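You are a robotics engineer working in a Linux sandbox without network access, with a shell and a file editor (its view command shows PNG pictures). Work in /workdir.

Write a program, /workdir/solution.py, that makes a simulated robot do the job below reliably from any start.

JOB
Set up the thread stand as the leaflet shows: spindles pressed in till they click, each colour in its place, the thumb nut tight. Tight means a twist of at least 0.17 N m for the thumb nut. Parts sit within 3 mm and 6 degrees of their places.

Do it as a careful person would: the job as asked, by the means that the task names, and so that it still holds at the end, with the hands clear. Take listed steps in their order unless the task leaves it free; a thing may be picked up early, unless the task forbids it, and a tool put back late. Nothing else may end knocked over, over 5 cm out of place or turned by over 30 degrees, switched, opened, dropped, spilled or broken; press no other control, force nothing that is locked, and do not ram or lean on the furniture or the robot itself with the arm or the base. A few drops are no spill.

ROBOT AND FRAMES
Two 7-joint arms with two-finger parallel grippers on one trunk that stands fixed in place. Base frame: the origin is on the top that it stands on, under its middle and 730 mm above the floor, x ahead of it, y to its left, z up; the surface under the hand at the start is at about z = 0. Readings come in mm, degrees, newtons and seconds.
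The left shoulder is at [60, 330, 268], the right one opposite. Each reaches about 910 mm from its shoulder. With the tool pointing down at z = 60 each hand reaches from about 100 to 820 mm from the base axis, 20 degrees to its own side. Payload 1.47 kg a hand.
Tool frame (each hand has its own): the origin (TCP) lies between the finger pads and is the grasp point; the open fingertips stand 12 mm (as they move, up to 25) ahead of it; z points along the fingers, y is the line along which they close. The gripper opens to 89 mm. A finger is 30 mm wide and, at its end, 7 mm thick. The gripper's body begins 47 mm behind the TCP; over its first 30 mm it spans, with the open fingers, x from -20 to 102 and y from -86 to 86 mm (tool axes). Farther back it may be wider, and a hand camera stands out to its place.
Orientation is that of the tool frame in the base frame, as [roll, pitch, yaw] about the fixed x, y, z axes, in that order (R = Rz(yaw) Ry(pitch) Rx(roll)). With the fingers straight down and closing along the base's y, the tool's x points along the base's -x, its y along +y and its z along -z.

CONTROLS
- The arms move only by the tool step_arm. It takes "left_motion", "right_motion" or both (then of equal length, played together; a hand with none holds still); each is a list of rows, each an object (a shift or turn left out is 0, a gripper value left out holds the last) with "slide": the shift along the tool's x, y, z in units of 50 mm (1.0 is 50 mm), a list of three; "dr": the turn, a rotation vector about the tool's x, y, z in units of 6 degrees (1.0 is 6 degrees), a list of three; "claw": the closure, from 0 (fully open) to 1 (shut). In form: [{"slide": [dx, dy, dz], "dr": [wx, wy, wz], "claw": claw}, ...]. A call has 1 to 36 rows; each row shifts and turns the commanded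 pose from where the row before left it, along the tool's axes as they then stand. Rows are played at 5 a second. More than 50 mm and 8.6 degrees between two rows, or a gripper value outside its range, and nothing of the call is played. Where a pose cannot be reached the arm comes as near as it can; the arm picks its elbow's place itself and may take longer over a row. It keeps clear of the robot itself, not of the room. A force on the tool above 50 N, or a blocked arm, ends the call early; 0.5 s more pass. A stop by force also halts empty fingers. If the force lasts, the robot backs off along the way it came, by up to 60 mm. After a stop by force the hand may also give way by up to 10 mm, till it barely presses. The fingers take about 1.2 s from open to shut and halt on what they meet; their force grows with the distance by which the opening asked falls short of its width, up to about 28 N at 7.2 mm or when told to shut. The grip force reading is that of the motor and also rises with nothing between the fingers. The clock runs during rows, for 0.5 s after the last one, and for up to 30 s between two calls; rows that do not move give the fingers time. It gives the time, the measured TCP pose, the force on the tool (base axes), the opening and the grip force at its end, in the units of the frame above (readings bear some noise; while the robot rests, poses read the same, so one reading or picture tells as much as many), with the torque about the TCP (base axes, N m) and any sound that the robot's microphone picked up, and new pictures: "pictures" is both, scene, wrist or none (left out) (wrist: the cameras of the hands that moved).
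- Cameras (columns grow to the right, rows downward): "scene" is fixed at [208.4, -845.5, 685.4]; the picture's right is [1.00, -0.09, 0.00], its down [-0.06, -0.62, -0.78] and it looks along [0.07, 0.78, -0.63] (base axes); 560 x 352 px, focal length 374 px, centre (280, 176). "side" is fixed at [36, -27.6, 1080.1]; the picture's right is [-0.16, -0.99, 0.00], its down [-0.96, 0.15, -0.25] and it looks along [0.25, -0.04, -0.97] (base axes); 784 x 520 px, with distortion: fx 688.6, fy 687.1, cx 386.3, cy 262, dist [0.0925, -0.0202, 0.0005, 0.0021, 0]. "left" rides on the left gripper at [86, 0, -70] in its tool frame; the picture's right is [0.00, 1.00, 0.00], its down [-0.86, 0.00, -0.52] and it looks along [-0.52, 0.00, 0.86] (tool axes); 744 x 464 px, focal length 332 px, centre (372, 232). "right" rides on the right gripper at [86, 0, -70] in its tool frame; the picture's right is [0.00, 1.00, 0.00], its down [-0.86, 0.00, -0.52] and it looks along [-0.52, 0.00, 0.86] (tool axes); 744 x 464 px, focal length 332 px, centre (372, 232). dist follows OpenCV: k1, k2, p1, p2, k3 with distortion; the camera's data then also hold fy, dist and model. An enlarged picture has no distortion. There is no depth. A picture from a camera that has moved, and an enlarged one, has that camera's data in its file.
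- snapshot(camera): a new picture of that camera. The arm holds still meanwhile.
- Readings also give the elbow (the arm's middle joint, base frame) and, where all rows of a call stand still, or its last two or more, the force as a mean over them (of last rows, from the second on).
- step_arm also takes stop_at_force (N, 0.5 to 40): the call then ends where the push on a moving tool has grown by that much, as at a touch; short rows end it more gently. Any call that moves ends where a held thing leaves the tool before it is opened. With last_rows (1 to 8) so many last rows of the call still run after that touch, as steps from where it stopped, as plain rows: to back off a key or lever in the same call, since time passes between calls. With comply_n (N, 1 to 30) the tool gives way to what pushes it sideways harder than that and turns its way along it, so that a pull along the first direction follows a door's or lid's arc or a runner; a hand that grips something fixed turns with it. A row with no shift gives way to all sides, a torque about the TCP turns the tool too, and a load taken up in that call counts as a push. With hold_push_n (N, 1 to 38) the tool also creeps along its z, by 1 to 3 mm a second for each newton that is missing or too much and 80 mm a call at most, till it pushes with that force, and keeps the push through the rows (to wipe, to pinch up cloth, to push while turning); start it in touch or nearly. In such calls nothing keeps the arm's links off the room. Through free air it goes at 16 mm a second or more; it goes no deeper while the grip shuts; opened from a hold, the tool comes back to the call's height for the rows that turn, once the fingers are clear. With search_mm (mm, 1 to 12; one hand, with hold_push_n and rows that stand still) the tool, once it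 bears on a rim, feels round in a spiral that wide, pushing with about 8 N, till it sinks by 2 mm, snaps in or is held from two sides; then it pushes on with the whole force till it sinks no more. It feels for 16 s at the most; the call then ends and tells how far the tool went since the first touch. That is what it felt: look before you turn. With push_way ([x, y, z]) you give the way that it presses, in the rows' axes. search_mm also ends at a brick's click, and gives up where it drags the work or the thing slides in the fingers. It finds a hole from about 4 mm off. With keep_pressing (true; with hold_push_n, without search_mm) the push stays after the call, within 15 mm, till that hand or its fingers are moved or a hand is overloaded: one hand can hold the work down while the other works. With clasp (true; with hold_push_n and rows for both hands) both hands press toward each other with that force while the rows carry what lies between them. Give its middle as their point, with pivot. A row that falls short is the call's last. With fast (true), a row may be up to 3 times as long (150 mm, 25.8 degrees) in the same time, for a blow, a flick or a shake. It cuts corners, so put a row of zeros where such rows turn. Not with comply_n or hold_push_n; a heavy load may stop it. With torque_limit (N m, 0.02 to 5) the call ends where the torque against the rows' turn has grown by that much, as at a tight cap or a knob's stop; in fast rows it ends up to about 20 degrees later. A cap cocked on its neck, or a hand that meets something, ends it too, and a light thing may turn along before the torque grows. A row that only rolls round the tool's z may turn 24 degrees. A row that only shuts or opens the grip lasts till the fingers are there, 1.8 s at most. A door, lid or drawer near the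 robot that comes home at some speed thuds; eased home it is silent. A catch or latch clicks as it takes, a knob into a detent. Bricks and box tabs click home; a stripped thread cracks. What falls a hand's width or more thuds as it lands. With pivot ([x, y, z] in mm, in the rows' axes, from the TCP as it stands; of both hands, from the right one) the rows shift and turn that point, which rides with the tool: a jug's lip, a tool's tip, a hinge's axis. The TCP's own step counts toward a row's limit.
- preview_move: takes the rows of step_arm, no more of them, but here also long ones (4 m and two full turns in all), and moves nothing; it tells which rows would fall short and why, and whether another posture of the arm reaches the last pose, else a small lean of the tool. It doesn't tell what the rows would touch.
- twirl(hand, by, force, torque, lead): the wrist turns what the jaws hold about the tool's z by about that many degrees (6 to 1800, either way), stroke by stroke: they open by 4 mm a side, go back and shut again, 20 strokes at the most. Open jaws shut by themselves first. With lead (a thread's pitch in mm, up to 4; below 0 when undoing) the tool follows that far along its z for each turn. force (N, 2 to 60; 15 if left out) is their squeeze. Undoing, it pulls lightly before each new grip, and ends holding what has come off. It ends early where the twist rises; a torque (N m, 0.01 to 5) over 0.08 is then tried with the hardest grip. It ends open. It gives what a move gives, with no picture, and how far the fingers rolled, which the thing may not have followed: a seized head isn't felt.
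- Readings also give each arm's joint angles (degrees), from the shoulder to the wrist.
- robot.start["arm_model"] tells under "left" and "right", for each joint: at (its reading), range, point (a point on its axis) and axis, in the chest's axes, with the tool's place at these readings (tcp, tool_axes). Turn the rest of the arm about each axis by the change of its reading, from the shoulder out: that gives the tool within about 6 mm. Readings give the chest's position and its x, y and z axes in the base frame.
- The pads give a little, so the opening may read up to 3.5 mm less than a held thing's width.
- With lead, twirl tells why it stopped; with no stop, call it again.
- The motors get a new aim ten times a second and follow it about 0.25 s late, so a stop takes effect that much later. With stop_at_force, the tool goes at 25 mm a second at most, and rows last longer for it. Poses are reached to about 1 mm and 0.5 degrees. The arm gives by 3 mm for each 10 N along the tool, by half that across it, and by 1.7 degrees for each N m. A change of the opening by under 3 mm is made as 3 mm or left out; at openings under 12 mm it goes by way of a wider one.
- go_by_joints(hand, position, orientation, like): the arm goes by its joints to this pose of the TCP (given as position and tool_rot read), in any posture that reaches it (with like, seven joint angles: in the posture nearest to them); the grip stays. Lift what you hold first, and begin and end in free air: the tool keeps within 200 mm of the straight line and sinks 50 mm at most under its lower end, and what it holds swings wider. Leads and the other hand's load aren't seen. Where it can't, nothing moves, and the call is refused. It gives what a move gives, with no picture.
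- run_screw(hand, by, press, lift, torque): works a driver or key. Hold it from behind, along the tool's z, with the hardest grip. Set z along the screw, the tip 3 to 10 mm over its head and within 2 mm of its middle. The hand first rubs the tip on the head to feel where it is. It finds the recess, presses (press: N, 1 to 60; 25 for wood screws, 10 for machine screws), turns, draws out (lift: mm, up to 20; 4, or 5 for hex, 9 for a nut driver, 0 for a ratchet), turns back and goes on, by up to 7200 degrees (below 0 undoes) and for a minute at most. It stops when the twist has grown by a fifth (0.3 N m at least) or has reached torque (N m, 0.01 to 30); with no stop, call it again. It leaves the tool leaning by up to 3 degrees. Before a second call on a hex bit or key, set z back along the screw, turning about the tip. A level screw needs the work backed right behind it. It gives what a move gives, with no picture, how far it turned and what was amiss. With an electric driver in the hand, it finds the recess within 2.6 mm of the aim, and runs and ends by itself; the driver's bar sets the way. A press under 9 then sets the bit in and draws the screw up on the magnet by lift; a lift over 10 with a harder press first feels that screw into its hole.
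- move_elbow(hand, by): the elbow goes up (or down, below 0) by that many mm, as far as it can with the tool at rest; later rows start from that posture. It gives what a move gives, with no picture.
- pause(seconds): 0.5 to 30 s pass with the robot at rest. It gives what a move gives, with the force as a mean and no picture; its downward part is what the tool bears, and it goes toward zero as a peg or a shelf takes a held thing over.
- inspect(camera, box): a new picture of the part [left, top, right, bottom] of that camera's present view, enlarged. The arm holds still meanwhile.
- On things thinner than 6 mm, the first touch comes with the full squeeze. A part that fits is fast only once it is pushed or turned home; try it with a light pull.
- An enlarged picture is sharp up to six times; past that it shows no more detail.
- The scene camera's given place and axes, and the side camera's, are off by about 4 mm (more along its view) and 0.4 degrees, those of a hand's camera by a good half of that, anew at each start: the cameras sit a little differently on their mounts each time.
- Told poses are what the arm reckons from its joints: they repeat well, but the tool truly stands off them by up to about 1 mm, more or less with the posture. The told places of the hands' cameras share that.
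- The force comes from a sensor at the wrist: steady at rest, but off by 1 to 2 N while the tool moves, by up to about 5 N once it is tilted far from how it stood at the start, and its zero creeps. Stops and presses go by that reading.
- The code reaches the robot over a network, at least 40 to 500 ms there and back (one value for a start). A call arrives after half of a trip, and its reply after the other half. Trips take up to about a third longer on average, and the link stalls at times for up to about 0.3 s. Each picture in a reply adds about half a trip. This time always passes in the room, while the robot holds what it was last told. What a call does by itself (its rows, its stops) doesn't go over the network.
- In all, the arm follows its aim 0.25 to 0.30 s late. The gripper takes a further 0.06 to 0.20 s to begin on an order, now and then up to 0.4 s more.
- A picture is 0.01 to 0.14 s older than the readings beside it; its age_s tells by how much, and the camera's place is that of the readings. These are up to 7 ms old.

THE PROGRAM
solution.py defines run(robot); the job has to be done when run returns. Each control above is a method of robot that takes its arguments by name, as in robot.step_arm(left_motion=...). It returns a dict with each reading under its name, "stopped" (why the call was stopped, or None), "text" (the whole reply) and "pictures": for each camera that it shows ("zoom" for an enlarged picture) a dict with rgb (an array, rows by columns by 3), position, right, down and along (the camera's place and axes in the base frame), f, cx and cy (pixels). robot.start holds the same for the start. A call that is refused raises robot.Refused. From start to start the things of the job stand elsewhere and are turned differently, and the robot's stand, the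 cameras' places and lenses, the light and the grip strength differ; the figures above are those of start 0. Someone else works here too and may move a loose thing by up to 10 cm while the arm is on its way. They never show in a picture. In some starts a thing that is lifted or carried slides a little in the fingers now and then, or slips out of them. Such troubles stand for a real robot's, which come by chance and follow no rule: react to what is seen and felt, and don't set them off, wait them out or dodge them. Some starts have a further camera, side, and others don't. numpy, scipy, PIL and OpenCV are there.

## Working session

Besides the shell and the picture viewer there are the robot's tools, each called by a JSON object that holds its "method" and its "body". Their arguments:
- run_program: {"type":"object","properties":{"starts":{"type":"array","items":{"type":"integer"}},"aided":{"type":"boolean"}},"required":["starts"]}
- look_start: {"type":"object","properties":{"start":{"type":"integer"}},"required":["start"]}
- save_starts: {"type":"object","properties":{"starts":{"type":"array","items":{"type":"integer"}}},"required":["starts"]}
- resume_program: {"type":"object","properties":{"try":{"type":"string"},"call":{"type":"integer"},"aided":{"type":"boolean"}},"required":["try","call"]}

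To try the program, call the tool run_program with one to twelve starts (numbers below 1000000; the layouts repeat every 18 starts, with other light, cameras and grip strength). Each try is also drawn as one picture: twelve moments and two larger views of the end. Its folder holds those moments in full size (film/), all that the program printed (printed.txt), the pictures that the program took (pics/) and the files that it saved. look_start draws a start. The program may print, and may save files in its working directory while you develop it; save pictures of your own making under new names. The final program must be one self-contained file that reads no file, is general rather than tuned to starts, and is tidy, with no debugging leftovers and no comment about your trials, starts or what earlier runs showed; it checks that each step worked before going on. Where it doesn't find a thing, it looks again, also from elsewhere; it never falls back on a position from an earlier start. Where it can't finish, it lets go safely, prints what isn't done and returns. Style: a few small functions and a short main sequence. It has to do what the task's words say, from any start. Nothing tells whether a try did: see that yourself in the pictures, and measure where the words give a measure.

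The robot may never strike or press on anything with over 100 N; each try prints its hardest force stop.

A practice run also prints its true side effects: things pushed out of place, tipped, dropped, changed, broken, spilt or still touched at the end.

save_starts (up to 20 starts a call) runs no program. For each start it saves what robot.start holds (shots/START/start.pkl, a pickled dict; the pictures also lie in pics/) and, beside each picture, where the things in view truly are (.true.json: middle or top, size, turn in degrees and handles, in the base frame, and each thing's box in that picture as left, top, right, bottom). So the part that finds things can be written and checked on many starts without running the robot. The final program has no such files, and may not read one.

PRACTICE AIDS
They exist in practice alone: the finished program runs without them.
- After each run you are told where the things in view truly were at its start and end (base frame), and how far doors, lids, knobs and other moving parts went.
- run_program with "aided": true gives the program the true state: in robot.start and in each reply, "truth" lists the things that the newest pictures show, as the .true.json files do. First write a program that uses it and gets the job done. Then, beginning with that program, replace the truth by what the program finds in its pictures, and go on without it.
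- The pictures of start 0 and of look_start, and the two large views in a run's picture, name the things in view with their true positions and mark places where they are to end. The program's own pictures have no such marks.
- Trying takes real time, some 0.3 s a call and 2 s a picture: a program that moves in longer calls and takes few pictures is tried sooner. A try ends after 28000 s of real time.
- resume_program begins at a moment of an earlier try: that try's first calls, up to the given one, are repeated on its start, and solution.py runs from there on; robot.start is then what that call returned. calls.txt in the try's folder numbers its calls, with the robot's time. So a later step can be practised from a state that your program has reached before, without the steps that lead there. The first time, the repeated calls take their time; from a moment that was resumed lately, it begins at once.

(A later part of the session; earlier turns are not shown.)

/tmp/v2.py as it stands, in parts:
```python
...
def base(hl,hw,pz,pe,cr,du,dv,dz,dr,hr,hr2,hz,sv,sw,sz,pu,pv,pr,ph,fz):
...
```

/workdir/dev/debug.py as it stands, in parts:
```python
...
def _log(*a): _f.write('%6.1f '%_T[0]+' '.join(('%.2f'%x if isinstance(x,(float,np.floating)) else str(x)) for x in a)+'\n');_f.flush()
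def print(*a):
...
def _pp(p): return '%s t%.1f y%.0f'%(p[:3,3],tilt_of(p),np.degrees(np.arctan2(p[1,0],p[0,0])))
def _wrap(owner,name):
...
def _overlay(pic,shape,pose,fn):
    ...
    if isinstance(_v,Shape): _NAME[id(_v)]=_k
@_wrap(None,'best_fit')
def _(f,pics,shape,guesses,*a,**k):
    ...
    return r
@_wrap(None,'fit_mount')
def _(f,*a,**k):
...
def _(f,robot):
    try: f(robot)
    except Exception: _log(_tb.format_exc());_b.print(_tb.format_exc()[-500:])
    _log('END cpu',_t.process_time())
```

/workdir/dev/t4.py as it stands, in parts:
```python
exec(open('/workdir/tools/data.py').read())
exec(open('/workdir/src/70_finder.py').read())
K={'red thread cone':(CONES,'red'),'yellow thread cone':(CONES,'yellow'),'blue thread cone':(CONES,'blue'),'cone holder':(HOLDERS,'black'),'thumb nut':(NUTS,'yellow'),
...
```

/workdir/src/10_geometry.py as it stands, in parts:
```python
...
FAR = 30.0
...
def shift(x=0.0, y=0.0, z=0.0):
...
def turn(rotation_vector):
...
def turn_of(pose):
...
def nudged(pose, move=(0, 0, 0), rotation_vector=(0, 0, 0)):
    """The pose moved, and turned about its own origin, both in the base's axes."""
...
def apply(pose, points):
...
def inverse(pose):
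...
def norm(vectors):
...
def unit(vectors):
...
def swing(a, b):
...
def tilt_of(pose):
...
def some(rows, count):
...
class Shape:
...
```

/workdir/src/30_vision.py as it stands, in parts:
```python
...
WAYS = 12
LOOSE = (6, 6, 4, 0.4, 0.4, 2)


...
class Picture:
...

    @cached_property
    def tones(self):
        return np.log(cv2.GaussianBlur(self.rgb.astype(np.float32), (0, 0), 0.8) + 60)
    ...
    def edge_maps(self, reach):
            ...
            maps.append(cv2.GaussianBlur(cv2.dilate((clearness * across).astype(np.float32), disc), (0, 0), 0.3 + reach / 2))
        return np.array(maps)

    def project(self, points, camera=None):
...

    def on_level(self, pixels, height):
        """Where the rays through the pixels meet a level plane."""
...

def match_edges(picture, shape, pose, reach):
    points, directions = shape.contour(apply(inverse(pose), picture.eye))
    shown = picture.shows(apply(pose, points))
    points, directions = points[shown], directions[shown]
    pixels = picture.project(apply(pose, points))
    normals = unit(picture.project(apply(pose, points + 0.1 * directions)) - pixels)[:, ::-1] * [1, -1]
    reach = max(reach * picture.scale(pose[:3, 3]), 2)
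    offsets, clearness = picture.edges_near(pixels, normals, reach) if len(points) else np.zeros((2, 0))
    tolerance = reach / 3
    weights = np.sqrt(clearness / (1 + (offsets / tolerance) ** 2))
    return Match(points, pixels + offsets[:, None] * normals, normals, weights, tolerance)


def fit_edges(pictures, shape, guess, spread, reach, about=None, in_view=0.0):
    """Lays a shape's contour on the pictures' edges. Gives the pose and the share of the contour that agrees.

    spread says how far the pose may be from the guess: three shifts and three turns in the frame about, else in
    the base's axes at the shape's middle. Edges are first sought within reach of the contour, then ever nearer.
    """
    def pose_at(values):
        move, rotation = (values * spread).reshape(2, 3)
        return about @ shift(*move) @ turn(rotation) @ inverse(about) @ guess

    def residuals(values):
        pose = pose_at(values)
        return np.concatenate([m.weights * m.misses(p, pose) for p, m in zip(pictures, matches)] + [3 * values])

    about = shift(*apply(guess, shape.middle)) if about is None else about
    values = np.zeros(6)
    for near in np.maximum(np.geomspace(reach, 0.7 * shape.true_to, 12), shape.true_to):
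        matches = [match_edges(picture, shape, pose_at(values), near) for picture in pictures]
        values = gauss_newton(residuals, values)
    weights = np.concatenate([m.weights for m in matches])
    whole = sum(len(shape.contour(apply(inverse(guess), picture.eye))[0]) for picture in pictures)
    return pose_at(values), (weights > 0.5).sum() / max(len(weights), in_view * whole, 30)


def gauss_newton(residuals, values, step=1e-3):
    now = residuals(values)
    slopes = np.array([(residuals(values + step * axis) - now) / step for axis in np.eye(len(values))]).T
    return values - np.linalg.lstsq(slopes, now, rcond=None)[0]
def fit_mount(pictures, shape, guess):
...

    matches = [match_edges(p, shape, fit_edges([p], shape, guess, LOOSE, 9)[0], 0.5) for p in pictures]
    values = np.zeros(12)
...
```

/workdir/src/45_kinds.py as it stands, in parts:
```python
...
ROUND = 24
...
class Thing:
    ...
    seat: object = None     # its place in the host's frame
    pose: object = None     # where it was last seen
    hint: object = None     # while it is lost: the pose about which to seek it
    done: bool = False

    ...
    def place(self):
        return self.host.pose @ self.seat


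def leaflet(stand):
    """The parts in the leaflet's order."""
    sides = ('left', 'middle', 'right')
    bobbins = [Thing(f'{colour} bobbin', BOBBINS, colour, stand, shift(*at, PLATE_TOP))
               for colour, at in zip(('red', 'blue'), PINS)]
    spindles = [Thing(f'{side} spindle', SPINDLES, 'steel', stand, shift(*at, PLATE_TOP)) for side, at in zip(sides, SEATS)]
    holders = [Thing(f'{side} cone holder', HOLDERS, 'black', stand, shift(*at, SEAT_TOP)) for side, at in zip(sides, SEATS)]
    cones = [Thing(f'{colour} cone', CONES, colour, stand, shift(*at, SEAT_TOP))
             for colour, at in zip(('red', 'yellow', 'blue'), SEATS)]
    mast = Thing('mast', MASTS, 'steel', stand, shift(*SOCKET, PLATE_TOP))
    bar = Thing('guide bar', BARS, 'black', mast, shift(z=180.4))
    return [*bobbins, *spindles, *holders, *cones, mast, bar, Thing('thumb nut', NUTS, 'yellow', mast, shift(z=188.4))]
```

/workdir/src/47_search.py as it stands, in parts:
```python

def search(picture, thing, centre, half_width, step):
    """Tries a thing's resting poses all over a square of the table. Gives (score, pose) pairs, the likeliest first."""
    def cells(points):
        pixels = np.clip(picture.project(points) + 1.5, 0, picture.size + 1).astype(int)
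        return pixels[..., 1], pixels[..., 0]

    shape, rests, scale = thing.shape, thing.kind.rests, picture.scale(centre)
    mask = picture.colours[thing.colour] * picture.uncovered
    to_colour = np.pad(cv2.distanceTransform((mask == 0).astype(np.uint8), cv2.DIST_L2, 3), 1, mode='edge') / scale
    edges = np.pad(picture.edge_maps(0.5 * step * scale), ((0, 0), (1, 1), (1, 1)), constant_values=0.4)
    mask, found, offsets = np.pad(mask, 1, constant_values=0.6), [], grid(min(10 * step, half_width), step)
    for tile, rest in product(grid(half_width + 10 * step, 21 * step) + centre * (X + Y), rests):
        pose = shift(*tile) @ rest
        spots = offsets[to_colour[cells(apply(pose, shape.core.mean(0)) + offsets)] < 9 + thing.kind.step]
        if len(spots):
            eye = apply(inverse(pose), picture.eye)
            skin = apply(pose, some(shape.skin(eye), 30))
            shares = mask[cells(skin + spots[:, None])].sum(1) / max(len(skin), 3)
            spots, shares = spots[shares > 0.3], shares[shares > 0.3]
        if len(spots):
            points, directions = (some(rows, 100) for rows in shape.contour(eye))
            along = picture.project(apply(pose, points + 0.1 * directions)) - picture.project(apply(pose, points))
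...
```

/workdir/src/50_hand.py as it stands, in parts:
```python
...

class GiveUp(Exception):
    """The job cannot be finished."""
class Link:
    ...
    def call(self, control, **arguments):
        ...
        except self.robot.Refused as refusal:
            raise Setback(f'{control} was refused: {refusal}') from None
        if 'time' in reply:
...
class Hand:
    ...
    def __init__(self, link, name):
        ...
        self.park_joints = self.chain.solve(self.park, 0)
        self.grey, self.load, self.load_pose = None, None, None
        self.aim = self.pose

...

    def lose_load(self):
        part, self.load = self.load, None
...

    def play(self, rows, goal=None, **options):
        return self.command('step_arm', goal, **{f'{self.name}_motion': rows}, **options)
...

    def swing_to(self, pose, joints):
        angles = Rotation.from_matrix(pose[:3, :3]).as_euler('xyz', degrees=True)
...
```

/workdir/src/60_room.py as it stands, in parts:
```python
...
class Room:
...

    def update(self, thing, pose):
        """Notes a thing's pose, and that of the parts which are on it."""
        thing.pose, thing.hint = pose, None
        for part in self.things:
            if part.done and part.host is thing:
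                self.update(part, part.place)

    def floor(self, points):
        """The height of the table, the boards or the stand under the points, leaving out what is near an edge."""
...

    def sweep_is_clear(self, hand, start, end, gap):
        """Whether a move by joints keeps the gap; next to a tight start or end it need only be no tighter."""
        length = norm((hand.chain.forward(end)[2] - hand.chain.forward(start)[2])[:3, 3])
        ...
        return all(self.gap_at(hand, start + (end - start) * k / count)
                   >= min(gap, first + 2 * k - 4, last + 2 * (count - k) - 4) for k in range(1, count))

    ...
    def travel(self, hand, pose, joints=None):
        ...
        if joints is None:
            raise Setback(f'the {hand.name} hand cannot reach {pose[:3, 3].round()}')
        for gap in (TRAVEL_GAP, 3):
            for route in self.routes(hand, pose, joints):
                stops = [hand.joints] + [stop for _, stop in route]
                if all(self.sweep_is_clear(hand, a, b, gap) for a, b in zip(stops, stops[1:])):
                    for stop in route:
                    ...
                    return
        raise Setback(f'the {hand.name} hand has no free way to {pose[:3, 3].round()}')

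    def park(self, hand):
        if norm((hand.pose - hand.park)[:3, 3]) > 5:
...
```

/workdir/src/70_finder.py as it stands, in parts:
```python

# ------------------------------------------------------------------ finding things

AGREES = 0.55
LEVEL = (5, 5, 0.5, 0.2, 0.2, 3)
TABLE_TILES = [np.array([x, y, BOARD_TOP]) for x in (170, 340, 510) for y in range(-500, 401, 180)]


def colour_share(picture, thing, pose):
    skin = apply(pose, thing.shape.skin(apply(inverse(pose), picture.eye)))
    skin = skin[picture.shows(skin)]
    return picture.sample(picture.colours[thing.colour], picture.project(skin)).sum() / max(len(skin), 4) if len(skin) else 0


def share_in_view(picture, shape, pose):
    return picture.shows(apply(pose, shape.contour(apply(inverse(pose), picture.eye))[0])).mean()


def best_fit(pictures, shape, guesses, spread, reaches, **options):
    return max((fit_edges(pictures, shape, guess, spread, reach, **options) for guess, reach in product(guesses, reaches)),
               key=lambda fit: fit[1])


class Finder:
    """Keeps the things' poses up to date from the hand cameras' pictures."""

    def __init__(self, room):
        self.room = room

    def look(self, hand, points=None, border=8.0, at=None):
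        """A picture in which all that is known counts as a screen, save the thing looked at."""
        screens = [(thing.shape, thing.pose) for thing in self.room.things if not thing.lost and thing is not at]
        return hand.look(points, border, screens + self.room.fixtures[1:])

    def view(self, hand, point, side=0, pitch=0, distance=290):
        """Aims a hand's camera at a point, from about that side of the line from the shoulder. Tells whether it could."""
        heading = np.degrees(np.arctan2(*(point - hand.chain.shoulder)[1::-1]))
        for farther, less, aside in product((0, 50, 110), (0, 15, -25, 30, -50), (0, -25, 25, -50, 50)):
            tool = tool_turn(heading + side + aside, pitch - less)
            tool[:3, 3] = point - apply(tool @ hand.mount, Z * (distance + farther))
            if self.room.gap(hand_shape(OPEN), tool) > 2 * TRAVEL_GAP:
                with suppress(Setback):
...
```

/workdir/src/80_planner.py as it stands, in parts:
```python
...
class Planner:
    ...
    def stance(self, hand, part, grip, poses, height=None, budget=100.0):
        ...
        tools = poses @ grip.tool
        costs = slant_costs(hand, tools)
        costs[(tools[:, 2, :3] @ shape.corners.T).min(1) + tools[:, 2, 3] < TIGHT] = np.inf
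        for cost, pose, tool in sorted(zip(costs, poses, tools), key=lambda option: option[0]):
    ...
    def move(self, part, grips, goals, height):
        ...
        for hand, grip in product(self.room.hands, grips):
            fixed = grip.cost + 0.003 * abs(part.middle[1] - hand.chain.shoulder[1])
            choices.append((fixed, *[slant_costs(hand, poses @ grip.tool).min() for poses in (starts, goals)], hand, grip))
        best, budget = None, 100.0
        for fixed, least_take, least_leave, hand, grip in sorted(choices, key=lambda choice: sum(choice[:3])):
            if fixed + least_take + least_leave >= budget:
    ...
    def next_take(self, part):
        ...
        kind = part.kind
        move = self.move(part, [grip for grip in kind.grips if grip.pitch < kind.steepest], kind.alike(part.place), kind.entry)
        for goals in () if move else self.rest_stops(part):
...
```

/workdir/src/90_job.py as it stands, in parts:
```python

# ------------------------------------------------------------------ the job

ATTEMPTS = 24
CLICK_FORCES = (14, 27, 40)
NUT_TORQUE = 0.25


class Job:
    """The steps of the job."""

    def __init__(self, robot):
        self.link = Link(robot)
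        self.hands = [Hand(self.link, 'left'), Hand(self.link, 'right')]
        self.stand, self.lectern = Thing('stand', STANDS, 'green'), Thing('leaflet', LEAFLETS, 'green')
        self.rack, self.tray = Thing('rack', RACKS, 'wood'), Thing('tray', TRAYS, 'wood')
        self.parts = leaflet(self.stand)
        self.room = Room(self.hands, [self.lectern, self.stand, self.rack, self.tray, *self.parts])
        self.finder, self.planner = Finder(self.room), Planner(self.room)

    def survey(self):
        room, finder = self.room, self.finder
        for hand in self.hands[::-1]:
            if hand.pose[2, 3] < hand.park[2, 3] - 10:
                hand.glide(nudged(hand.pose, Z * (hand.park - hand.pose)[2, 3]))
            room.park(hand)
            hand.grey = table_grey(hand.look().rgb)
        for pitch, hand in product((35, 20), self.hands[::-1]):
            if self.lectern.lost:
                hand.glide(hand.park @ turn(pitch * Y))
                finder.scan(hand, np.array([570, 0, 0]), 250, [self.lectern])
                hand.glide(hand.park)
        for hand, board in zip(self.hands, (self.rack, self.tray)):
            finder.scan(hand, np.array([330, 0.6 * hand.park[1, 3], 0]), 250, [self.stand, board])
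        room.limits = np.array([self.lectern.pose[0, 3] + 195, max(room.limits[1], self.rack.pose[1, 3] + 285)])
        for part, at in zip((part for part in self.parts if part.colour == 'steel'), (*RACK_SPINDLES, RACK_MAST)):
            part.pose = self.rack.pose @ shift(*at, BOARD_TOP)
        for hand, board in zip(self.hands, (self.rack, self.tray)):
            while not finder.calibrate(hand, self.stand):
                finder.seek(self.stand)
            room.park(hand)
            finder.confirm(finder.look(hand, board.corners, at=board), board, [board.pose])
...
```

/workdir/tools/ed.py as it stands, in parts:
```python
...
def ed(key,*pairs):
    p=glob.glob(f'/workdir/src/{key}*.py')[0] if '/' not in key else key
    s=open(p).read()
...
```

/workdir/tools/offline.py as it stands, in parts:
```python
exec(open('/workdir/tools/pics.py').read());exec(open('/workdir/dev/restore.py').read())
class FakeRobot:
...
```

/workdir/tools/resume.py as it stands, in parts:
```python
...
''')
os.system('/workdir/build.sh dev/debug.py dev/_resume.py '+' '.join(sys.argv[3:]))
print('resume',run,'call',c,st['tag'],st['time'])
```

View /workdir/view/a.png

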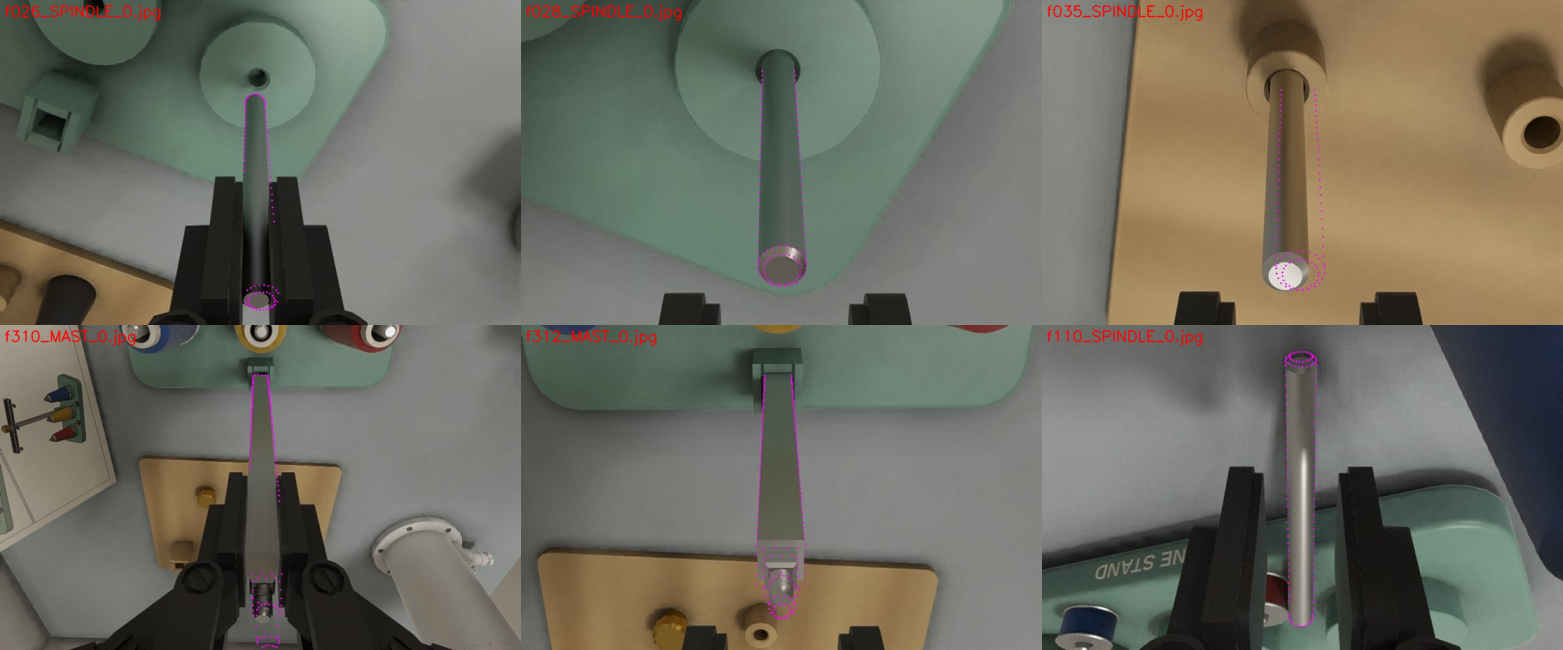

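```bash
cd /workdir
cp -r src dev/src_v1 && python - <<'E'
import sys,re; sys.path.insert(0,'/workdir/tools'); from ed import ed
def between(key,a,b,new):
    import glob
    p=glob.glob(f'/workdir/src/{key}*.py')[0];s=open(p).read();i=s.index(a);j=s.index(b,i) if b else len(s)
    open(p,'w').write(s[:i]+new+s[j:])
open('tools/ed.py','a').write('''
def between(key,a,b,new):
    p=glob.glob(f'/workdir/src/{key}*.py')[0] if '/' not in key else key
    s=open(p).read();i=s.index(a);j=s.index(b,i) if b else len(s)
    open(p,'w').write(s[:i]+new+s[j:])
''')
ed('30',"LOOSE = (6, 6, 4, 0.4, 0.4, 2)\n","LOOSE = (5, 5, 4, 0.4, 0.4, 1)\nSCATTER = np.random.default_rng(0).normal(size=(3000, 6)) * np.linspace(0.3, 1.3, 3000)[:, None]\n",
"        return np.array(maps)\n","        return np.pad(maps, ((0, 0), (1, 1), (1, 1)), constant_values=0.4)\n",
"""    def on_level(self""",'''    def cells(self, points):
        """The rows and columns of the points in a map that has a rim of one pixel for all outside the picture."""
        pixels = np.clip(self.project(points) + 1.5, 0, self.size + 1).astype(int)
        return pixels[..., 1], pixels[..., 0]

    def normals(self, points, directions):
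        return unit(self.project(points + 0.1 * directions) - self.project(points))[:, ::-1] * [1, -1]

    def ways(self, points, directions):
        return np.round(np.arctan2(*self.normals(points, directions).T[::-1]) * WAYS / np.pi).astype(int) % WAYS

    def contour(self, shape, pose):
        points, directions = shape.contour(apply(inverse(pose), self.eye))
        return apply(pose, points), directions @ pose[:3, :3].T

    def shown_contour(self, shape, pose):
        points, directions = self.contour(shape, pose)
        shown = self.shows(points)
        return points[shown], directions[shown]

    def on_level(self''')
between('30','def match_edges','def gauss_newton','''def match_edges(picture, shape, pose, reach):
    points, directions = picture.shown_contour(shape, pose)
    pixels, normals = picture.project(points), picture.normals(points, directions)
    reach = max(reach * picture.scale(apply(pose, shape.middle)), 2)
    offsets, clearness = picture.edges_near(pixels, normals, reach) if len(points) else np.zeros((2, 0))
    tolerance = reach / 3
    weights = np.sqrt(clearness / (1 + (offsets / tolerance) ** 2))
    return Match(apply(inverse(pose), points), pixels + offsets[:, None] * normals, normals, weights, tolerance)


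def scatter_scores(picture, shape, guess, spread, about):
    """How well the contour lies on edges after each of many small moves away from the guess."""
    points, directions = (some(rows, 120) for rows in picture.shown_contour(shape, guess))
    local, moves = apply(inverse(about), points), (SCATTER * spread)[:, None]
    moved = apply(about, local + moves[..., :3] + np.cross(np.radians(moves[..., 3:]), local))
    edges = picture.edge_maps(0.2 * max(spread[:3]) * picture.scale(apply(guess, shape.middle)))
    return edges[(picture.ways(points, directions), *picture.cells(moved))].sum(1)


def fit_edges(pictures, shape, guess, spread, about=None, in_view=0.0):
    """Lays a shape's contour on the pictures' edges. Gives the pose and the share of the contour that agrees.

    spread says how far the pose may be from the guess: three shifts and three turns in the frame about, else in
    the base's axes at the shape's middle. What is missing from the share in_view counts as not agreeing.
    """
    def pose_at(values):
        move, rotation = (values * spread).reshape(2, 3)
        return about @ shift(*move) @ turn(rotation) @ inverse(about) @ guess

    def refined(values, reach):
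        def residuals(values):
            pose = pose_at(values)
            return np.concatenate([m.weights * m.misses(p, pose) for p, m in zip(pictures, matches)] + [3 * values])

        for near in np.maximum(np.geomspace(reach, 0.7 * shape.true_to, 4 + int(2 * reach)), shape.true_to):
            matches = [match_edges(picture, shape, pose_at(values), near) for picture in pictures]
            values = gauss_newton(residuals, values)
        weights = np.concatenate([m.weights for m in matches])
        return pose_at(values), (weights > 0.5).sum() / max(len(weights), in_view * whole, 30)

    about = shift(*apply(guess, shape.middle)) if about is None else about
    whole = sum(len(picture.contour(shape, guess)[0]) for picture in pictures)
    scores = sum(scatter_scores(picture, shape, guess, spread, about) for picture in pictures)
    return best([refined(np.zeros(6), 3)] + [refined(values, 1.5) for values in SCATTER[np.argsort(-scores)[:3]]])


def best(fits):
    return max(fits, key=lambda fit: fit[1])


''')
ed('30',"fit_edges([p], shape, guess, LOOSE, 9)[0]","fit_edges([p], shape, guess, LOOSE)[0]")
open('src/47_search.py','w').write('''

def search(picture, thing, centre, half_width, step):
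    """Tries a thing's resting poses all over a square of the table. Gives (pose, score) pairs, the likeliest first."""
    shape, scale = thing.shape, picture.scale(centre)
    mask, edges = picture.colours[thing.colour] * picture.uncovered, picture.edge_maps(0.5 * step * scale)
    to_colour = np.pad(cv2.distanceTransform((mask == 0).astype(np.uint8), cv2.DIST_L2, 3), 1, mode='edge') / scale
    mask, found, offsets = np.pad(mask, 1, constant_values=0.6), [], grid(min(10 * step, half_width), step)
    for tile, rest in product(grid(half_width + 10 * step, 21 * step) + centre * (X + Y), thing.kind.rests):
        pose = shift(*tile) @ rest
        spots = offsets[to_colour[picture.cells(apply(pose, shape.core.mean(0)) + offsets)] < 9 + thing.kind.step]
        if len(spots):
            skin = apply(pose, some(shape.skin(apply(inverse(pose), picture.eye)), 30))
            shares = mask[picture.cells(skin + spots[:, None])].sum(1) / max(len(skin), 3)
            spots, shares = spots[shares > 0.3], shares[shares > 0.3]
        if len(spots):
            points, directions = (some(rows, 100) for rows in picture.contour(shape, pose))
            scores = edges[(picture.ways(points, directions), *picture.cells(points + spots[:, None]))].mean(1) * np.sqrt(shares)
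            found.append((nudged(pose, spots[scores.argmax()]), scores.max()))
    return sorted(found, key=lambda fit: -fit[1])
''')
ed('45','''    pose: object = None     # where it was last seen
    hint: object = None     # while it is lost: the pose about which to seek it
''','''    base: object = None     # the thing in which it is stuck at present
    pose: object = None     # where it was last seen, or is likely to be
    hint: object = None     # while it is lost: the pose about which to seek it
''','''        return self.host.pose @ self.seat
''','''        return self.host.pose @ self.seat

    @property
    def offset(self):
        """A part's pose in the frame of its place."""
        return min(inverse(self.place) @ self.kind.alike(self.pose), key=lambda offset: -np.trace(offset))

    @property
    def height(self):
        return self.offset[2, 3]

    @property
    def is_rod(self):
        return self.kind in (SPINDLES, MASTS)

    def doubt(self, why):
        """Marks the thing as lost, and gives the Setback to raise."""
        self.hint = self.pose if self.hint is None else self.hint
        return Setback(f'the {self.name} {why}')
''')
ed('50',"        self.grey, self.load, self.load_pose = None, None, None\n","        self.grey, self.load, self.load_pose, self.load_home = None, None, None, None\n")
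between('50','    def lose_load','    def play','''    def unload(self):
        """Stops tracking the load. Over its place or where it came from, it is likely to slide down there."""
        part, self.load = self.load, None
        part.hint = part.pose
        for haunt in (self.load_home, part.place):
            if norm((apply(haunt, part.shape.middle) - apply(part.hint, part.shape.middle))[:2]) < 10:
                part.pose = haunt
        return part

    def lose_load(self):
        part = self.unload()
        self.set_opening(np.ptp(part.shape.solids[0].corners[:, 1]) + PLAY)
        self.slide(70 * Z, stop_at_force=10)
        raise part.doubt('slipped out of the fingers')

''')
ed('50',"    def swing_to","""    def slide(self, move, pace=25.0, **options):
        return self.glide(nudged(self.aim, move), pace, **options)

    def swing_to""")
between('60','    def update','    def floor','''    def update(self, thing, pose):
        """Notes a thing's pose, and that of the parts which are stuck in it."""
        for part in self.things:
            if part.base is thing:
                self.update(part, pose @ inverse(thing.pose) @ part.pose)
        thing.pose, thing.hint = pose, None

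''')
ed('60',"def sweep_is_clear(self, hand, start, end, gap):","def sweep_is_clear(self, hand, start, end, gap, lag):",
'''next to a tight start or end it need only be no tighter."""''','''within lag steps of a tight start or end it need only be no tighter."""''',
""">= min(gap, first + 2 * k - 4, last + 2 * (count - k) - 4) for k in range(1, count))""",
""">= min(gap, first + 2 * max(k - lag, -1), last + 2 * max(count - k - lag, -1)) for k in range(1, count))""",
"for gap in (TRAVEL_GAP, 3):","for gap, lag in ((TRAVEL_GAP, 2), (3, 2), (3, 9)):","(hand, a, b, gap)","(hand, a, b, gap, lag)",
"    def park(self, hand):",'''    def choose_park(self, hand):
        """Moves a hand's waiting place as far outward as the walls allow."""
        about = shift(*hand.chain.shoulder)
        for angle in (35, 25, 15, 8):
            pose = about @ turn(angle * np.sign(about[1, 3]) * Z) @ inverse(about) @ nudged(hand.park, 50 * Z)
            joints = self.posture(hand, pose)
            if joints is not None:
                hand.park, hand.park_joints = pose, joints
                return

    def park(self, hand):''')
open('src/70_finder.py','w').write('''

# ------------------------------------------------------------------ finding things

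AGREES = 0.55
SIDES = ((-90, 0), (90, 0), (0, 0))
TABLE_TILES = [np.array([x, y, BOARD_TOP]) for x in (130, 290, 450) for y in range(-540, 451, 165)]


def colour_share(picture, thing, pose):
    skin = apply(pose, thing.shape.skin(apply(inverse(pose), picture.eye)))
    skin = skin[picture.shows(skin)]
    return picture.sample(picture.colours[thing.colour], picture.project(skin)).sum() / max(len(skin), 4) if len(skin) else 0


def fit_thing(pictures, thing, guess, loose=False):
    """A thing's pose near the guess and how well it agrees with the pictures, which it does not if its colour is missing."""
    if thing.host is None:
        pose, agreement = fit_edges(pictures, thing.shape, guess, (4, 4, 0.5, 0.1, 0.1, 2), in_view=0.3)
    elif thing.is_rod and tilt_of(guess) % 170 < 10:
        foot = min(thing.kind.alike(guess), key=lambda pose: pose[2, 3])
        pose, agreement = fit_edges(pictures, thing.shape, guess, (2, 2, 0.7, 0.7, 0.7, 3), foot, in_view=0.4)
    else:
        spread = (4, 4, 4, 8, 8, 4) if loose else (2.5, 2.5, 1, *[60 / thing.shape.radius] * 2, 3)
        pose, agreement = fit_edges(pictures, thing.shape, guess, spread, in_view=0.6)
    coloured = thing.is_rod or max(colour_share(picture, thing, pose) for picture in pictures) > 0.4
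    return pose, agreement * coloured


class Finder:
    """Keeps the things' poses up to date from the hand cameras' pictures."""

    def __init__(self, room):
        self.room = room

    def screens(self, but):
        return [(thing.shape, thing.pose) for thing in self.room.things
                if not (thing.lost or thing is but or thing.base and thing.base.lost)] + self.room.fixtures[1:]

    def look(self, hand, points=None, border=8.0, at=None):
        """A picture in which all that is known counts as a screen, save the thing looked at."""
        return hand.look(points, border, self.screens(at))

    def view(self, hand, point, side=0, pitch=0, distance=290):
        """Aims a hand's camera at a point, from about that side of the line from the shoulder. Tells whether it could."""
        heading = np.degrees(np.arctan2(*(point - hand.chain.shoulder)[1::-1]))
        for aside, farther, less in product((0, -25, 25), (0, 50, 110), (0, 15, -25, 30, -50)):
            tool = tool_turn(heading + side + aside, pitch - less)
            tool[:3, 3] = point - apply(tool @ hand.mount, Z * (distance + farther))
            if self.room.gap(hand_shape(OPEN), tool) > 2 * TRAVEL_GAP:
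                with suppress(NoWay):
                    self.room.travel(hand, tool)
                    if not hand.load:
                        hand.set_opening(OPEN)
                    return True
        return False

    def circle(self, hand, thing, pose, sides):
        """Pictures of a thing at a pose, from each (side, pitch) that can be reached."""
        return [self.look(hand, apply(pose, thing.shape.corners), 15, at=thing)
                for side in sides if self.view(hand, apply(pose, thing.shape.middle), *side)]

    def calibrate(self, hand, stand):
        """Finds how the camera truly sits on the hand, from views of the stand."""
        self.room.park(self.room.other(hand))
        pictures = self.circle(hand, stand, stand.pose, ((-100, 0), (0, 25), (20, -15), (100, 0)))
        if len(pictures) < 2 or min(fit_edges([picture], stand.shape, stand.pose, LOOSE)[1] for picture in pictures) < 0.5:
            raise stand.doubt('is not where it was')
        offset, stand.pose = fit_mount(pictures, stand.shape, stand.pose)
        hand.mount = hand.mount @ offset

    def settled(self, thing, pose, eye, most):
        """The pose moved along the line of sight until the thing rests on what is under it, if that is within most."""
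        shape = thing.shape
        if thing.host is None or thing.is_rod and tilt_of(pose) % 170 < 10:
            return pose
        if np.radians(tilt_of(pose)) * np.ptp(shape.corners[:, 0]) < 3:
            pose = nudged(pose @ shift(*shape.middle), rotation_vector=swing(pose[:3, 2], Z)) @ shift(*-shape.middle)
        for _ in range(3):
            points, sight = apply(pose, shape.feelers), apply(pose, shape.middle) - eye
            drop = (points[:, 2] - self.room.floor(points)).min()
            if abs(drop) < most:
                pose = nudged(pose, -sight * drop / min(sight[2], -0.5 * norm(sight)))
        return pose

    def confirm(self, hand, thing, *guesses):
        """Takes a thing as found if a new picture shows it close to one of the guesses."""
        picture = self.look(hand, np.vstack([apply(guess, thing.shape.corners) for guess in guesses]), at=thing)
        pose, agreement = best(fit_thing([picture], thing, guess) for guess in guesses)
        if agreement > AGREES:
            self.room.update(thing, self.settled(thing, pose, picture.eye, 3))
        return agreement > AGREES

    def check_others(self, hand, but):
        """Raises a Setback if something that should be in plain view is not there."""
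        picture = self.look(hand)
        for thing in self.room.things:
            if not (thing.lost or thing.base or thing is but) and norm(thing.middle - picture.eye) < 350:
                picture.screens = self.screens(thing)
                if picture.shows(picture.contour(thing.shape, thing.pose)[0]).mean() > 0.6:
                    if fit_edges([picture], thing.shape, thing.pose, (3, 3, 1, 1, 1, 1))[1] < 0.35:
                        raise thing.doubt('is not where it was')

    def candidates(self, hand, picture, thing, centre, half_width):
        """Looks closely at the likeliest places of a thing in a square of the table. Gives (pose, agreement) pairs."""
        tried, step = [], thing.kind.step
        for guess, score in search(picture, thing, centre, half_width, step):
            spot = apply(guess, thing.shape.middle)
            if score > 0.4 and len(tried) < 3 and all(norm(spot - other) > min(thing.shape.radius, 40) for other in tried):
                tried.append(spot)
                close = self.look(hand, apply(guess, thing.shape.corners), 6 * step)
                guesses = [guess] + [pose for pose, _ in search(close, thing, spot, 5 * step, step / 2)[:3]]
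                pose, agreement = best(fit_thing([close], thing, self.settled(thing, guess, close.eye, FAR), loose=True)
                                       for guess in guesses)
                yield self.settled(thing, pose, close.eye, FAR), agreement

    def scan(self, hand, centre, half_width, things):
        """Seeks the lost ones of the things in a square of the table, from where the hand is."""
        for thing in (thing for thing in things if thing.lost):
            picture = self.look(hand, centre + grid(half_width, half_width), 0)
            for pose, agreement in self.candidates(hand, picture, thing, centre, half_width):
                if agreement > AGREES:
                    self.room.update(thing, pose)
                    break

    def verify(self, hand, thing, guess):
        """Takes a thing as found if pictures from several sides all show it at one pose near the guess."""
        pictures = [self.look(hand, apply(guess, thing.shape.corners), 15)] + self.circle(hand, thing, guess, SIDES)
        sight = unit(apply(guess, thing.shape.middle) - pictures[0].eye)
        pose, agreement = best(fit_thing(pictures, thing, nudged(guess, depth * sight), loose=True)
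                               for depth in (0, -12, 12)[:1 if thing.host is None else 3])
        if agreement > AGREES:
            self.room.update(thing, self.settled(thing, pose, apply(pose, thing.shape.middle) + 300 * Z, 3))
        return agreement > AGREES

    def seek(self, thing):
        """Looks for a lost thing where it should be, then all over the table and from several sides."""
        near = apply(thing.hint, thing.shape.middle) * (X + Y) + BOARD_TOP * Z
        hand = self.room.hand_for(near)
        for side in SIDES[::-1] if thing.pose is not None else ():
            if self.view(hand, thing.middle, *side) and self.confirm(hand, thing, thing.pose, thing.hint):
                return
        tiles = sorted(TABLE_TILES, key=lambda tile: norm(tile - near))
        for side, tile in [*product((0, 80, -80), [near]), *product((0, -80), tiles[:6]), *product((20, 90), tiles)]:
            hand = self.room.hand_for(tile)
            if self.view(hand, tile, side):
                fits = list(self.candidates(hand, self.look(hand, tile + grid(130, 130), 0), thing, tile, 130))
                if fits and best(fits)[1] > 0.5 and self.verify(hand, thing, best(fits)[0]):
                    return
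        raise GiveUp(f'the {thing.name} is nowhere to be seen')
''')
ed('50','''class GiveUp''','''class NoWay(Setback):
    """An arm cannot get to a pose."""


class GiveUp''',"raise Setback(f'{control} was refused","raise NoWay(f'{control} was refused")
ed('60',"raise Setback(f'the {hand.name} hand cannot","raise NoWay(f'the {hand.name} hand cannot","raise Setback(f'the {hand.name} hand has","raise NoWay(f'the {hand.name} hand has")
ed('80',"""        self.room = room
""","""        self.room, self.random = room, np.random.default_rng(0)
        self.whim = 0.0  # how much chance is mixed into the costs, so that what has failed is not done the same way again
""","costs = slant_costs(hand, tools)\n","costs = slant_costs(hand, tools) + self.whim * self.random.random(len(tools))\n",
"hand.chain.shoulder[1])\n","hand.chain.shoulder[1]) + self.whim * self.random.random()\n",
"if grip.pitch < kind.steepest]","if kind.can_be_fitted(grip)]")
s=open('src/80_planner.py').read();s=re.sub(r'\bbest\b','choice',s).replace("key=lambda choice: sum(choice[:3])","key=lambda option: sum(option[:3])").replace('choices','options');open('src/80_planner.py','w').write(s)
ed('45',"""    @cached_property
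    def grips""",'''    def can_be_fitted(self, grip):
        """Whether it can be put in its place with that grip; what is screwed on has to be in line with the tool."""
        return grip.pitch < self.steepest and (self is not NUTS or norm(apply(grip.tool, 20 * Z)[:2]) < 2.5)

    @cached_property
    def grips''')
open('src/90_job.py','w').write('''

# ------------------------------------------------------------------ the job

SETBACKS = 16
CLICK_FORCES = (14, 27, 40)
NUT_TORQUE = 0.25


def is_in_place(part):
    """Whether a part is in its place; a rod may still have to be pressed home."""
    offset, slack = part.offset, part.kind.entry - 4 if part.is_rod else 3
    twist = tilt_of(offset) if part.kind.turns == ROUND else norm(turn_of(offset))
    return norm(offset[:2, 3]) < 3 and abs(offset[2, 3]) < slack and twist < 6


def line_up(hand, height):
    """Brings the load's foot over its place without turning the tool."""
    part = hand.load
    hand.slide(apply(part.place, height * Z) - (part.pose - hand.pose + hand.aim)[:3, 3], pace=3, stop_at_force=4)


def lower(hand, height, pace, force):
    """Lowers the load to a height over its place. Tells whether it got there without meeting anything."""
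    part = hand.load
    return part.height < height or not hand.slide((height - part.height) * part.place[:3, 2], pace, stop_at_force=force)


class Job:
    """The steps of the job."""

    def __init__(self, robot):
        self.link = Link(robot)
        self.hands = [Hand(self.link, 'left'), Hand(self.link, 'right')]
        self.stand, self.leaflet = Thing('stand', STANDS, 'green'), Thing('leaflet', LEAFLETS, 'green')
        self.boards = [Thing('rack', RACKS, 'wood'), Thing('tray', TRAYS, 'wood')]
        self.parts = parts_in_order(self.stand)
        self.room = Room(self.hands, [self.leaflet, self.stand, *self.boards, *self.parts])
        self.finder, self.planner = Finder(self.room), Planner(self.room)

    def persist(self, step, *arguments):
        """Repeats a step until it tells that it is done. Before each try, what is lost is sought."""
        for count in range(SETBACKS):
            self.planner.whim = 0.15 * count
            try:
                for thing in self.room.things:
                    if thing.hint is not None:
                        self.finder.seek(thing)
                if step(*arguments):
                    return
            except Setback as setback:
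                print(f'Trying again: {setback}.')
        raise GiveUp('too many tries have failed')

    def survey(self):
        """Finds all the things, and the walls behind the leaflet and beside the rack."""
        room, rack = self.room, self.boards[0]
        for hand in self.hands[::-1]:
            hand.slide(max((hand.park - hand.pose)[2, 3], 0) * Z)
            room.park(hand)
            hand.grey = table_grey(hand.look().rgb)
        self.find_large_things()
        room.limits = np.array([self.leaflet.pose[0, 3] + 195, max(room.limits[1], rack.pose[1, 3] + 285)])
        for rod, at in zip((part for part in self.parts if part.is_rod), (*RACK_SPINDLES, RACK_MAST)):
            rod.pose, rod.base = rack.pose @ shift(*at, BOARD_TOP), rack
        for hand in self.hands:
            room.choose_park(hand)
        for hand, board in zip(self.hands, self.boards):
            self.persist(self.find_parts, hand, board)

    def find_large_things(self):
        for yaw, (hand, board) in product((0, 30, -30), list(zip(self.hands, self.boards))[::-1]):
            for pitch, centre, things in ((35, 550 * X, [self.leaflet]),
                                          (0, 330 * X + 0.6 * hand.park[1, 3] * Y, [self.stand, board])):
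                if any(thing.lost for thing in things):
                    hand.glide(nudged(hand.park, rotation_vector=yaw * Z) @ turn(pitch * Y))
                    self.finder.scan(hand, centre, 250, things)
        for thing in (self.leaflet, self.stand, *self.boards):
            if thing.lost:
                raise GiveUp(f'the {thing.name} is nowhere to be seen')

    def find_parts(self, hand, board):
        kinds = (HOLDERS, NUTS) if board.kind is RACKS else (BOBBINS, CONES, BARS)
        parts = [part for part in self.parts[::-1] if part.kind in kinds and part.lost]
        self.finder.calibrate(hand, self.stand)
        for side, pitch, distance in ((0, 12, 420), (70, 0, 330), (-70, 0, 330)):
            if any(part.lost for part in parts) and self.finder.view(hand, board.middle, side, pitch, distance):
                if not self.finder.confirm(hand, board, board.pose) and side == 0:
                    raise board.doubt('is not where it was')
                self.finder.scan(hand, board.middle, 190, parts)
        for part in parts:
            part.hint = board.pose if part.lost else None
        return True

    def take(self, part):
        hand, grip, stance = self.planner.next_take(part)
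        back = standoff(part, grip)
        self.room.park(self.room.other(hand))
        hand.set_opening(grip.width + PLAY)
        self.room.travel(hand, stance.pose @ grip.tool @ shift(z=-back), stance.joints)
        self.finder.check_others(hand, but=part)
        if not self.finder.confirm(hand, part, stance.pose):
            raise part.doubt('is not where it was')
        tool = part.pose @ grip.tool
        hand.glide(tool @ shift(z=15 - back))
        if hand.slide((tool - hand.aim)[:3, 3], pace=4, stop_at_force=5):
            if norm((hand.pose - tool)[:3, 3]) > 3:
                hand.glide(tool @ shift(z=-back))
                raise part.doubt('could not be reached: the fingers met something')
            hand.slide(-1.5 * tool[:3, 2])
        hand.set_opening(0)
        if abs(hand.opening - grip.width) > 4.5:
            hand.set_opening(max(hand.opening, grip.width) + PLAY)
            hand.glide(tool @ shift(z=-back))
            raise part.doubt('is not between the fingers')
        hand.load, hand.load_pose, hand.load_home, part.base = part, inverse(hand.pose) @ part.pose, part.pose, None
        hand.load_pose[1, 3] = 0
        hand.slide(LIFT * Z, pace=8)

    def measure_load(self, hand, picture):
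        part, tool = hand.load, picture.camera @ inverse(hand.mount)
        pose, agreement = best(fit_edges([picture], part.shape, tool @ hand.load_pose, spread, tool @ shift(z=15))
                               for spread in ((1, 0.2, 2, 0.3, 2, 0.3), (3, 0.2, 4, 0.3, 8, 0.3)))
        hand.load_pose = inverse(tool) @ pose
        part.pose = hand.pose @ hand.load_pose

    def measure_hosts(self, hand, close):
        for host in dict.fromkeys((self.stand, hand.load.host)):
            pictures = [close, self.finder.look(hand, host.corners, at=host)]
            close.screens = pictures[1].screens
            spread = (2, 2, 0.5, 0.1, 0.1, 1) if host is self.stand else (0.5, 0.5, 0.3, 0.5, 0.5, 1)
            pose, agreement = fit_edges(pictures, host.shape, host.pose, spread, host.pose)
            if agreement > 0.45:
                self.room.update(host, pose)
            elif host is self.stand:
                raise host.doubt('is not where it was')

    def hover(self, hand, stance):
        """Holds the load in line with its place, as a picture of both shows them."""
        def tool_over(height):
            return part.place @ shift(z=part.kind.entry + height) @ inverse(hand.load_pose)

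        part = hand.load
        hand.load_pose = hand.load_pose @ inverse(stance.pose) @ part.place
        planned = tool_over(HOVER)
        self.room.travel(hand, planned, stance.joints)
        if part.kind.peek:
            hand.slide(-part.kind.peek * part.pose[:3, 1])
        mouth = apply(part.place, grid(22, 22) + part.kind.entry * Z)
        close = self.finder.look(hand, np.vstack([part.corners, mouth]), 5, at=part)
        self.measure_load(hand, close)
        self.measure_hosts(hand, close)
        if norm((tool_over(HOVER) - planned)[:3, 3]) > 4 or norm(turn_of(inverse(planned) @ tool_over(HOVER))) > 4:
            raise Setback(f'the {part.name} has shifted in the fingers')
        hand.glide(tool_over(9), pace=5)

    def insert(self, hand):
        part, entry = hand.load, hand.load.kind.entry
        line_up(hand, entry + 3)
        if not lower(hand, entry - 7, 1, 3.5) and part.height > entry - 4:
            hand.play([{}] * 2, hold_push_n=4, search_mm=3, push_way=(-Z @ hand.aim[:3, :3]).tolist())
        if part.height > entry - 5:
            hand.slide((entry + HOVER - part.height) * Z, pace=5)
            raise Setback(f'the {part.name} did not slide home')
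        if lower(hand, 4, 4, 6) or lower(hand, 4, 3, 6):
            lower(hand, -5, 1, 4)

    def screw_on(self, hand):
        line_up(hand, NUTS.entry + 3)
        lower(hand, 0, 1, 3)
        print('nut height', hand.load.height)
        for _ in range(3):
            reply = self.link.call('twirl', hand=hand.name, by=1800, force=15, torque=NUT_TORQUE, lead=1)
            if reply['stopped']:
                break
        hand.aim = hand.pose

    def let_go(self, hand):
        up = max(hand.load.kind.entry + HOVER, standoff(hand.load, Grip(inverse(hand.load_pose), 0)))
        part = hand.unload()
        hand.set_opening(hand.opening + PLAY)
        hand.slide(up * Z, pace=12)
        if not self.finder.confirm(hand, part, part.pose, part.hint):
            raise part.doubt('is not where it was left')

    def put_down(self, hand):
        part, grip = hand.load, Grip(inverse(hand.load_pose), round(hand.opening))
        for goals in self.planner.rest_stops(part):
            stance = self.planner.stance(hand, part, grip, goals, 0)
            if stance:
                self.room.travel(hand, nudged(stance.pose @ grip.tool, 2 * HOVER * Z), stance.joints)
                hand.slide(-2 * HOVER * Z, pace=2, stop_at_force=4)
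                return self.let_go(hand)
        raise GiveUp(f'there is no room to put the {part.name} down')

    def leave(self, hand):
        """Puts the load in its place or, where this grip does not allow that, down for another grip."""
        part, grip = hand.load, Grip(inverse(hand.load_pose), round(hand.opening))
        self.room.park(self.room.other(hand))
        stance = part.kind.can_be_fitted(grip) and self.planner.stance(hand, part, grip, part.kind.alike(part.place), part.kind.entry)
        if not stance:
            return self.put_down(hand)
        self.hover(hand, stance)
        (self.screw_on if part.kind is NUTS else self.insert)(hand)
        self.let_go(hand)

    def press_home(self, rod):
        """Presses on a rod's top with shut fingers: a spindle till it clicks, the mast till it stands on the bottom."""
        press = Grip(shift(*2 * rod.shape.middle + tip_reach(0) * Z) @ DOWN, 0)
        hand = min(self.hands, key=lambda hand: norm(hand.pose[:3, 3] - rod.middle))
        stance = self.planner.stance(hand, rod, press, rod.kind.alike(rod.pose), 0)
        if not stance:
            hand = self.room.other(hand)
            stance = self.planner.stance(hand, rod, press, rod.kind.alike(rod.pose), 0)
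        if not stance:
            raise GiveUp(f'no hand can press the {rod.name} home')
        self.room.park(self.room.other(hand))
        hand.set_opening(0)
        self.room.travel(hand, nudged(stance.pose @ press.tool, HOVER * Z), stance.joints)
        for force in CLICK_FORCES if rod.kind is SPINDLES else (5,):
            touched = hand.slide(-(HOVER + rod.kind.entry) * Z, pace=1.5, stop_at_force=force)
            height = (hand.pose - rod.place @ press.tool)[2, 3]
            if self.link.clicked or not touched:
                break
        hand.slide((HOVER + rod.kind.entry - height) * Z)
        if abs(height) > 2.5:
            raise rod.doubt('is not at its depth')

    def fit(self, part):
        """Brings a part a step nearer to its place. Tells whether it is there."""
        if not any(hand.load for hand in self.hands) and not is_in_place(part):
            self.take(part)
        for hand in self.hands:
            if hand.load:
                self.leave(hand)
        if is_in_place(part):
            if part.is_rod:
                self.press_home(part)
            part.pose, part.base, part.done = part.place, part.host, True
        return part.done


def run(robot):
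    job = Job(robot)
    job.survey()
    for part in job.parts:
        if not part.done:
            job.link.clicked = False
            job.persist(job.fit, part)
    for hand in job.hands:
        job.room.park(hand)
''')
ed('45',"def leaflet(stand):","def parts_in_order(stand):")
from importlib import reload; import ed as E; reload(E)
E.between('dev/debug.py',"@_wrap(None,'best_fit')","@_wrap(None,'fit_mount')","""import sys as _sys
@_wrap(None,'fit_edges')
def _(f,pics,shape,guess,*a,**k):
    t=_t.process_time();pose,ag=f(pics,shape,guess,*a,**k)
    fr=_sys._getframe(2);who=[]
    while fr and len(who)<1:
        if fr.f_code.co_name not in('fit_thing','best','<genexpr>','<listcomp>'): who.append(fr.f_code.co_name)
        fr=fr.f_back
    if who[0] in('fit_mount',) or who[0]=='check_others' and ag>.4: return pose,ag
    _N[0]+=1;n=_NAME.get(id(shape),'x')
    for i,p in enumerate(pics): _overlay(p,shape,pose,'f%03d_%s_%d.jpg'%(_N[0],n,i))
    _log('  fit',_N[0],who[0],n,'ag',ag,_pp(pose),'moved',apply(pose,shape.middle)-apply(guess,shape.middle),'turned',turn_of(pose@inverse(guess)),'%.1fs'%(_t.process_time()-t))
    return pose,ag
for _n in('confirm','verify'):
    @_wrap(Finder,_n)
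    def _(f,s,hand,thing,*a,_n=_n,**k):
        r=f(s,hand,thing,*a,**k);_log(' '+_n,thing.name,r,_pp(thing.pose) if r else '',*(['offset',_pp(thing.offset)] if r and thing.host and norm(thing.offset[:2,3])<20 else []));return r
@_wrap(Finder,'scan')
def _(f,s,hand,c,w,things):
    T=[t for t in things if t.lost];f(s,hand,c,w,things)
    for t in T:_log(' scan',t.name,'LOST' if t.lost else _pp(t.pose))
@_wrap(None,'lower')
def _(f,hand,*a):
    r=f(hand,*a);_log(' lower',hand.load.name,a,r,hand.load.offset[:3,3]);return r
@_wrap(None,'search')
def _(f,pic,thing,c,hw,*a,**k):
    t=_t.process_time();r=f(pic,thing,c,hw,*a,**k)
    if hw>60:_log('  search',thing.name,c,'%.1fs'%(_t.process_time()-t),*([r[0][1],_pp(r[0][0])] if r else []))
    return r
""")
ed('dev/debug.py',"_b.print(_tb.format_exc()[-500:])","_b.print(_tb.format_exc().split('\\n')[-2])")
E
./build.sh dev/debug.py
```

```text
1658 solution.py
```

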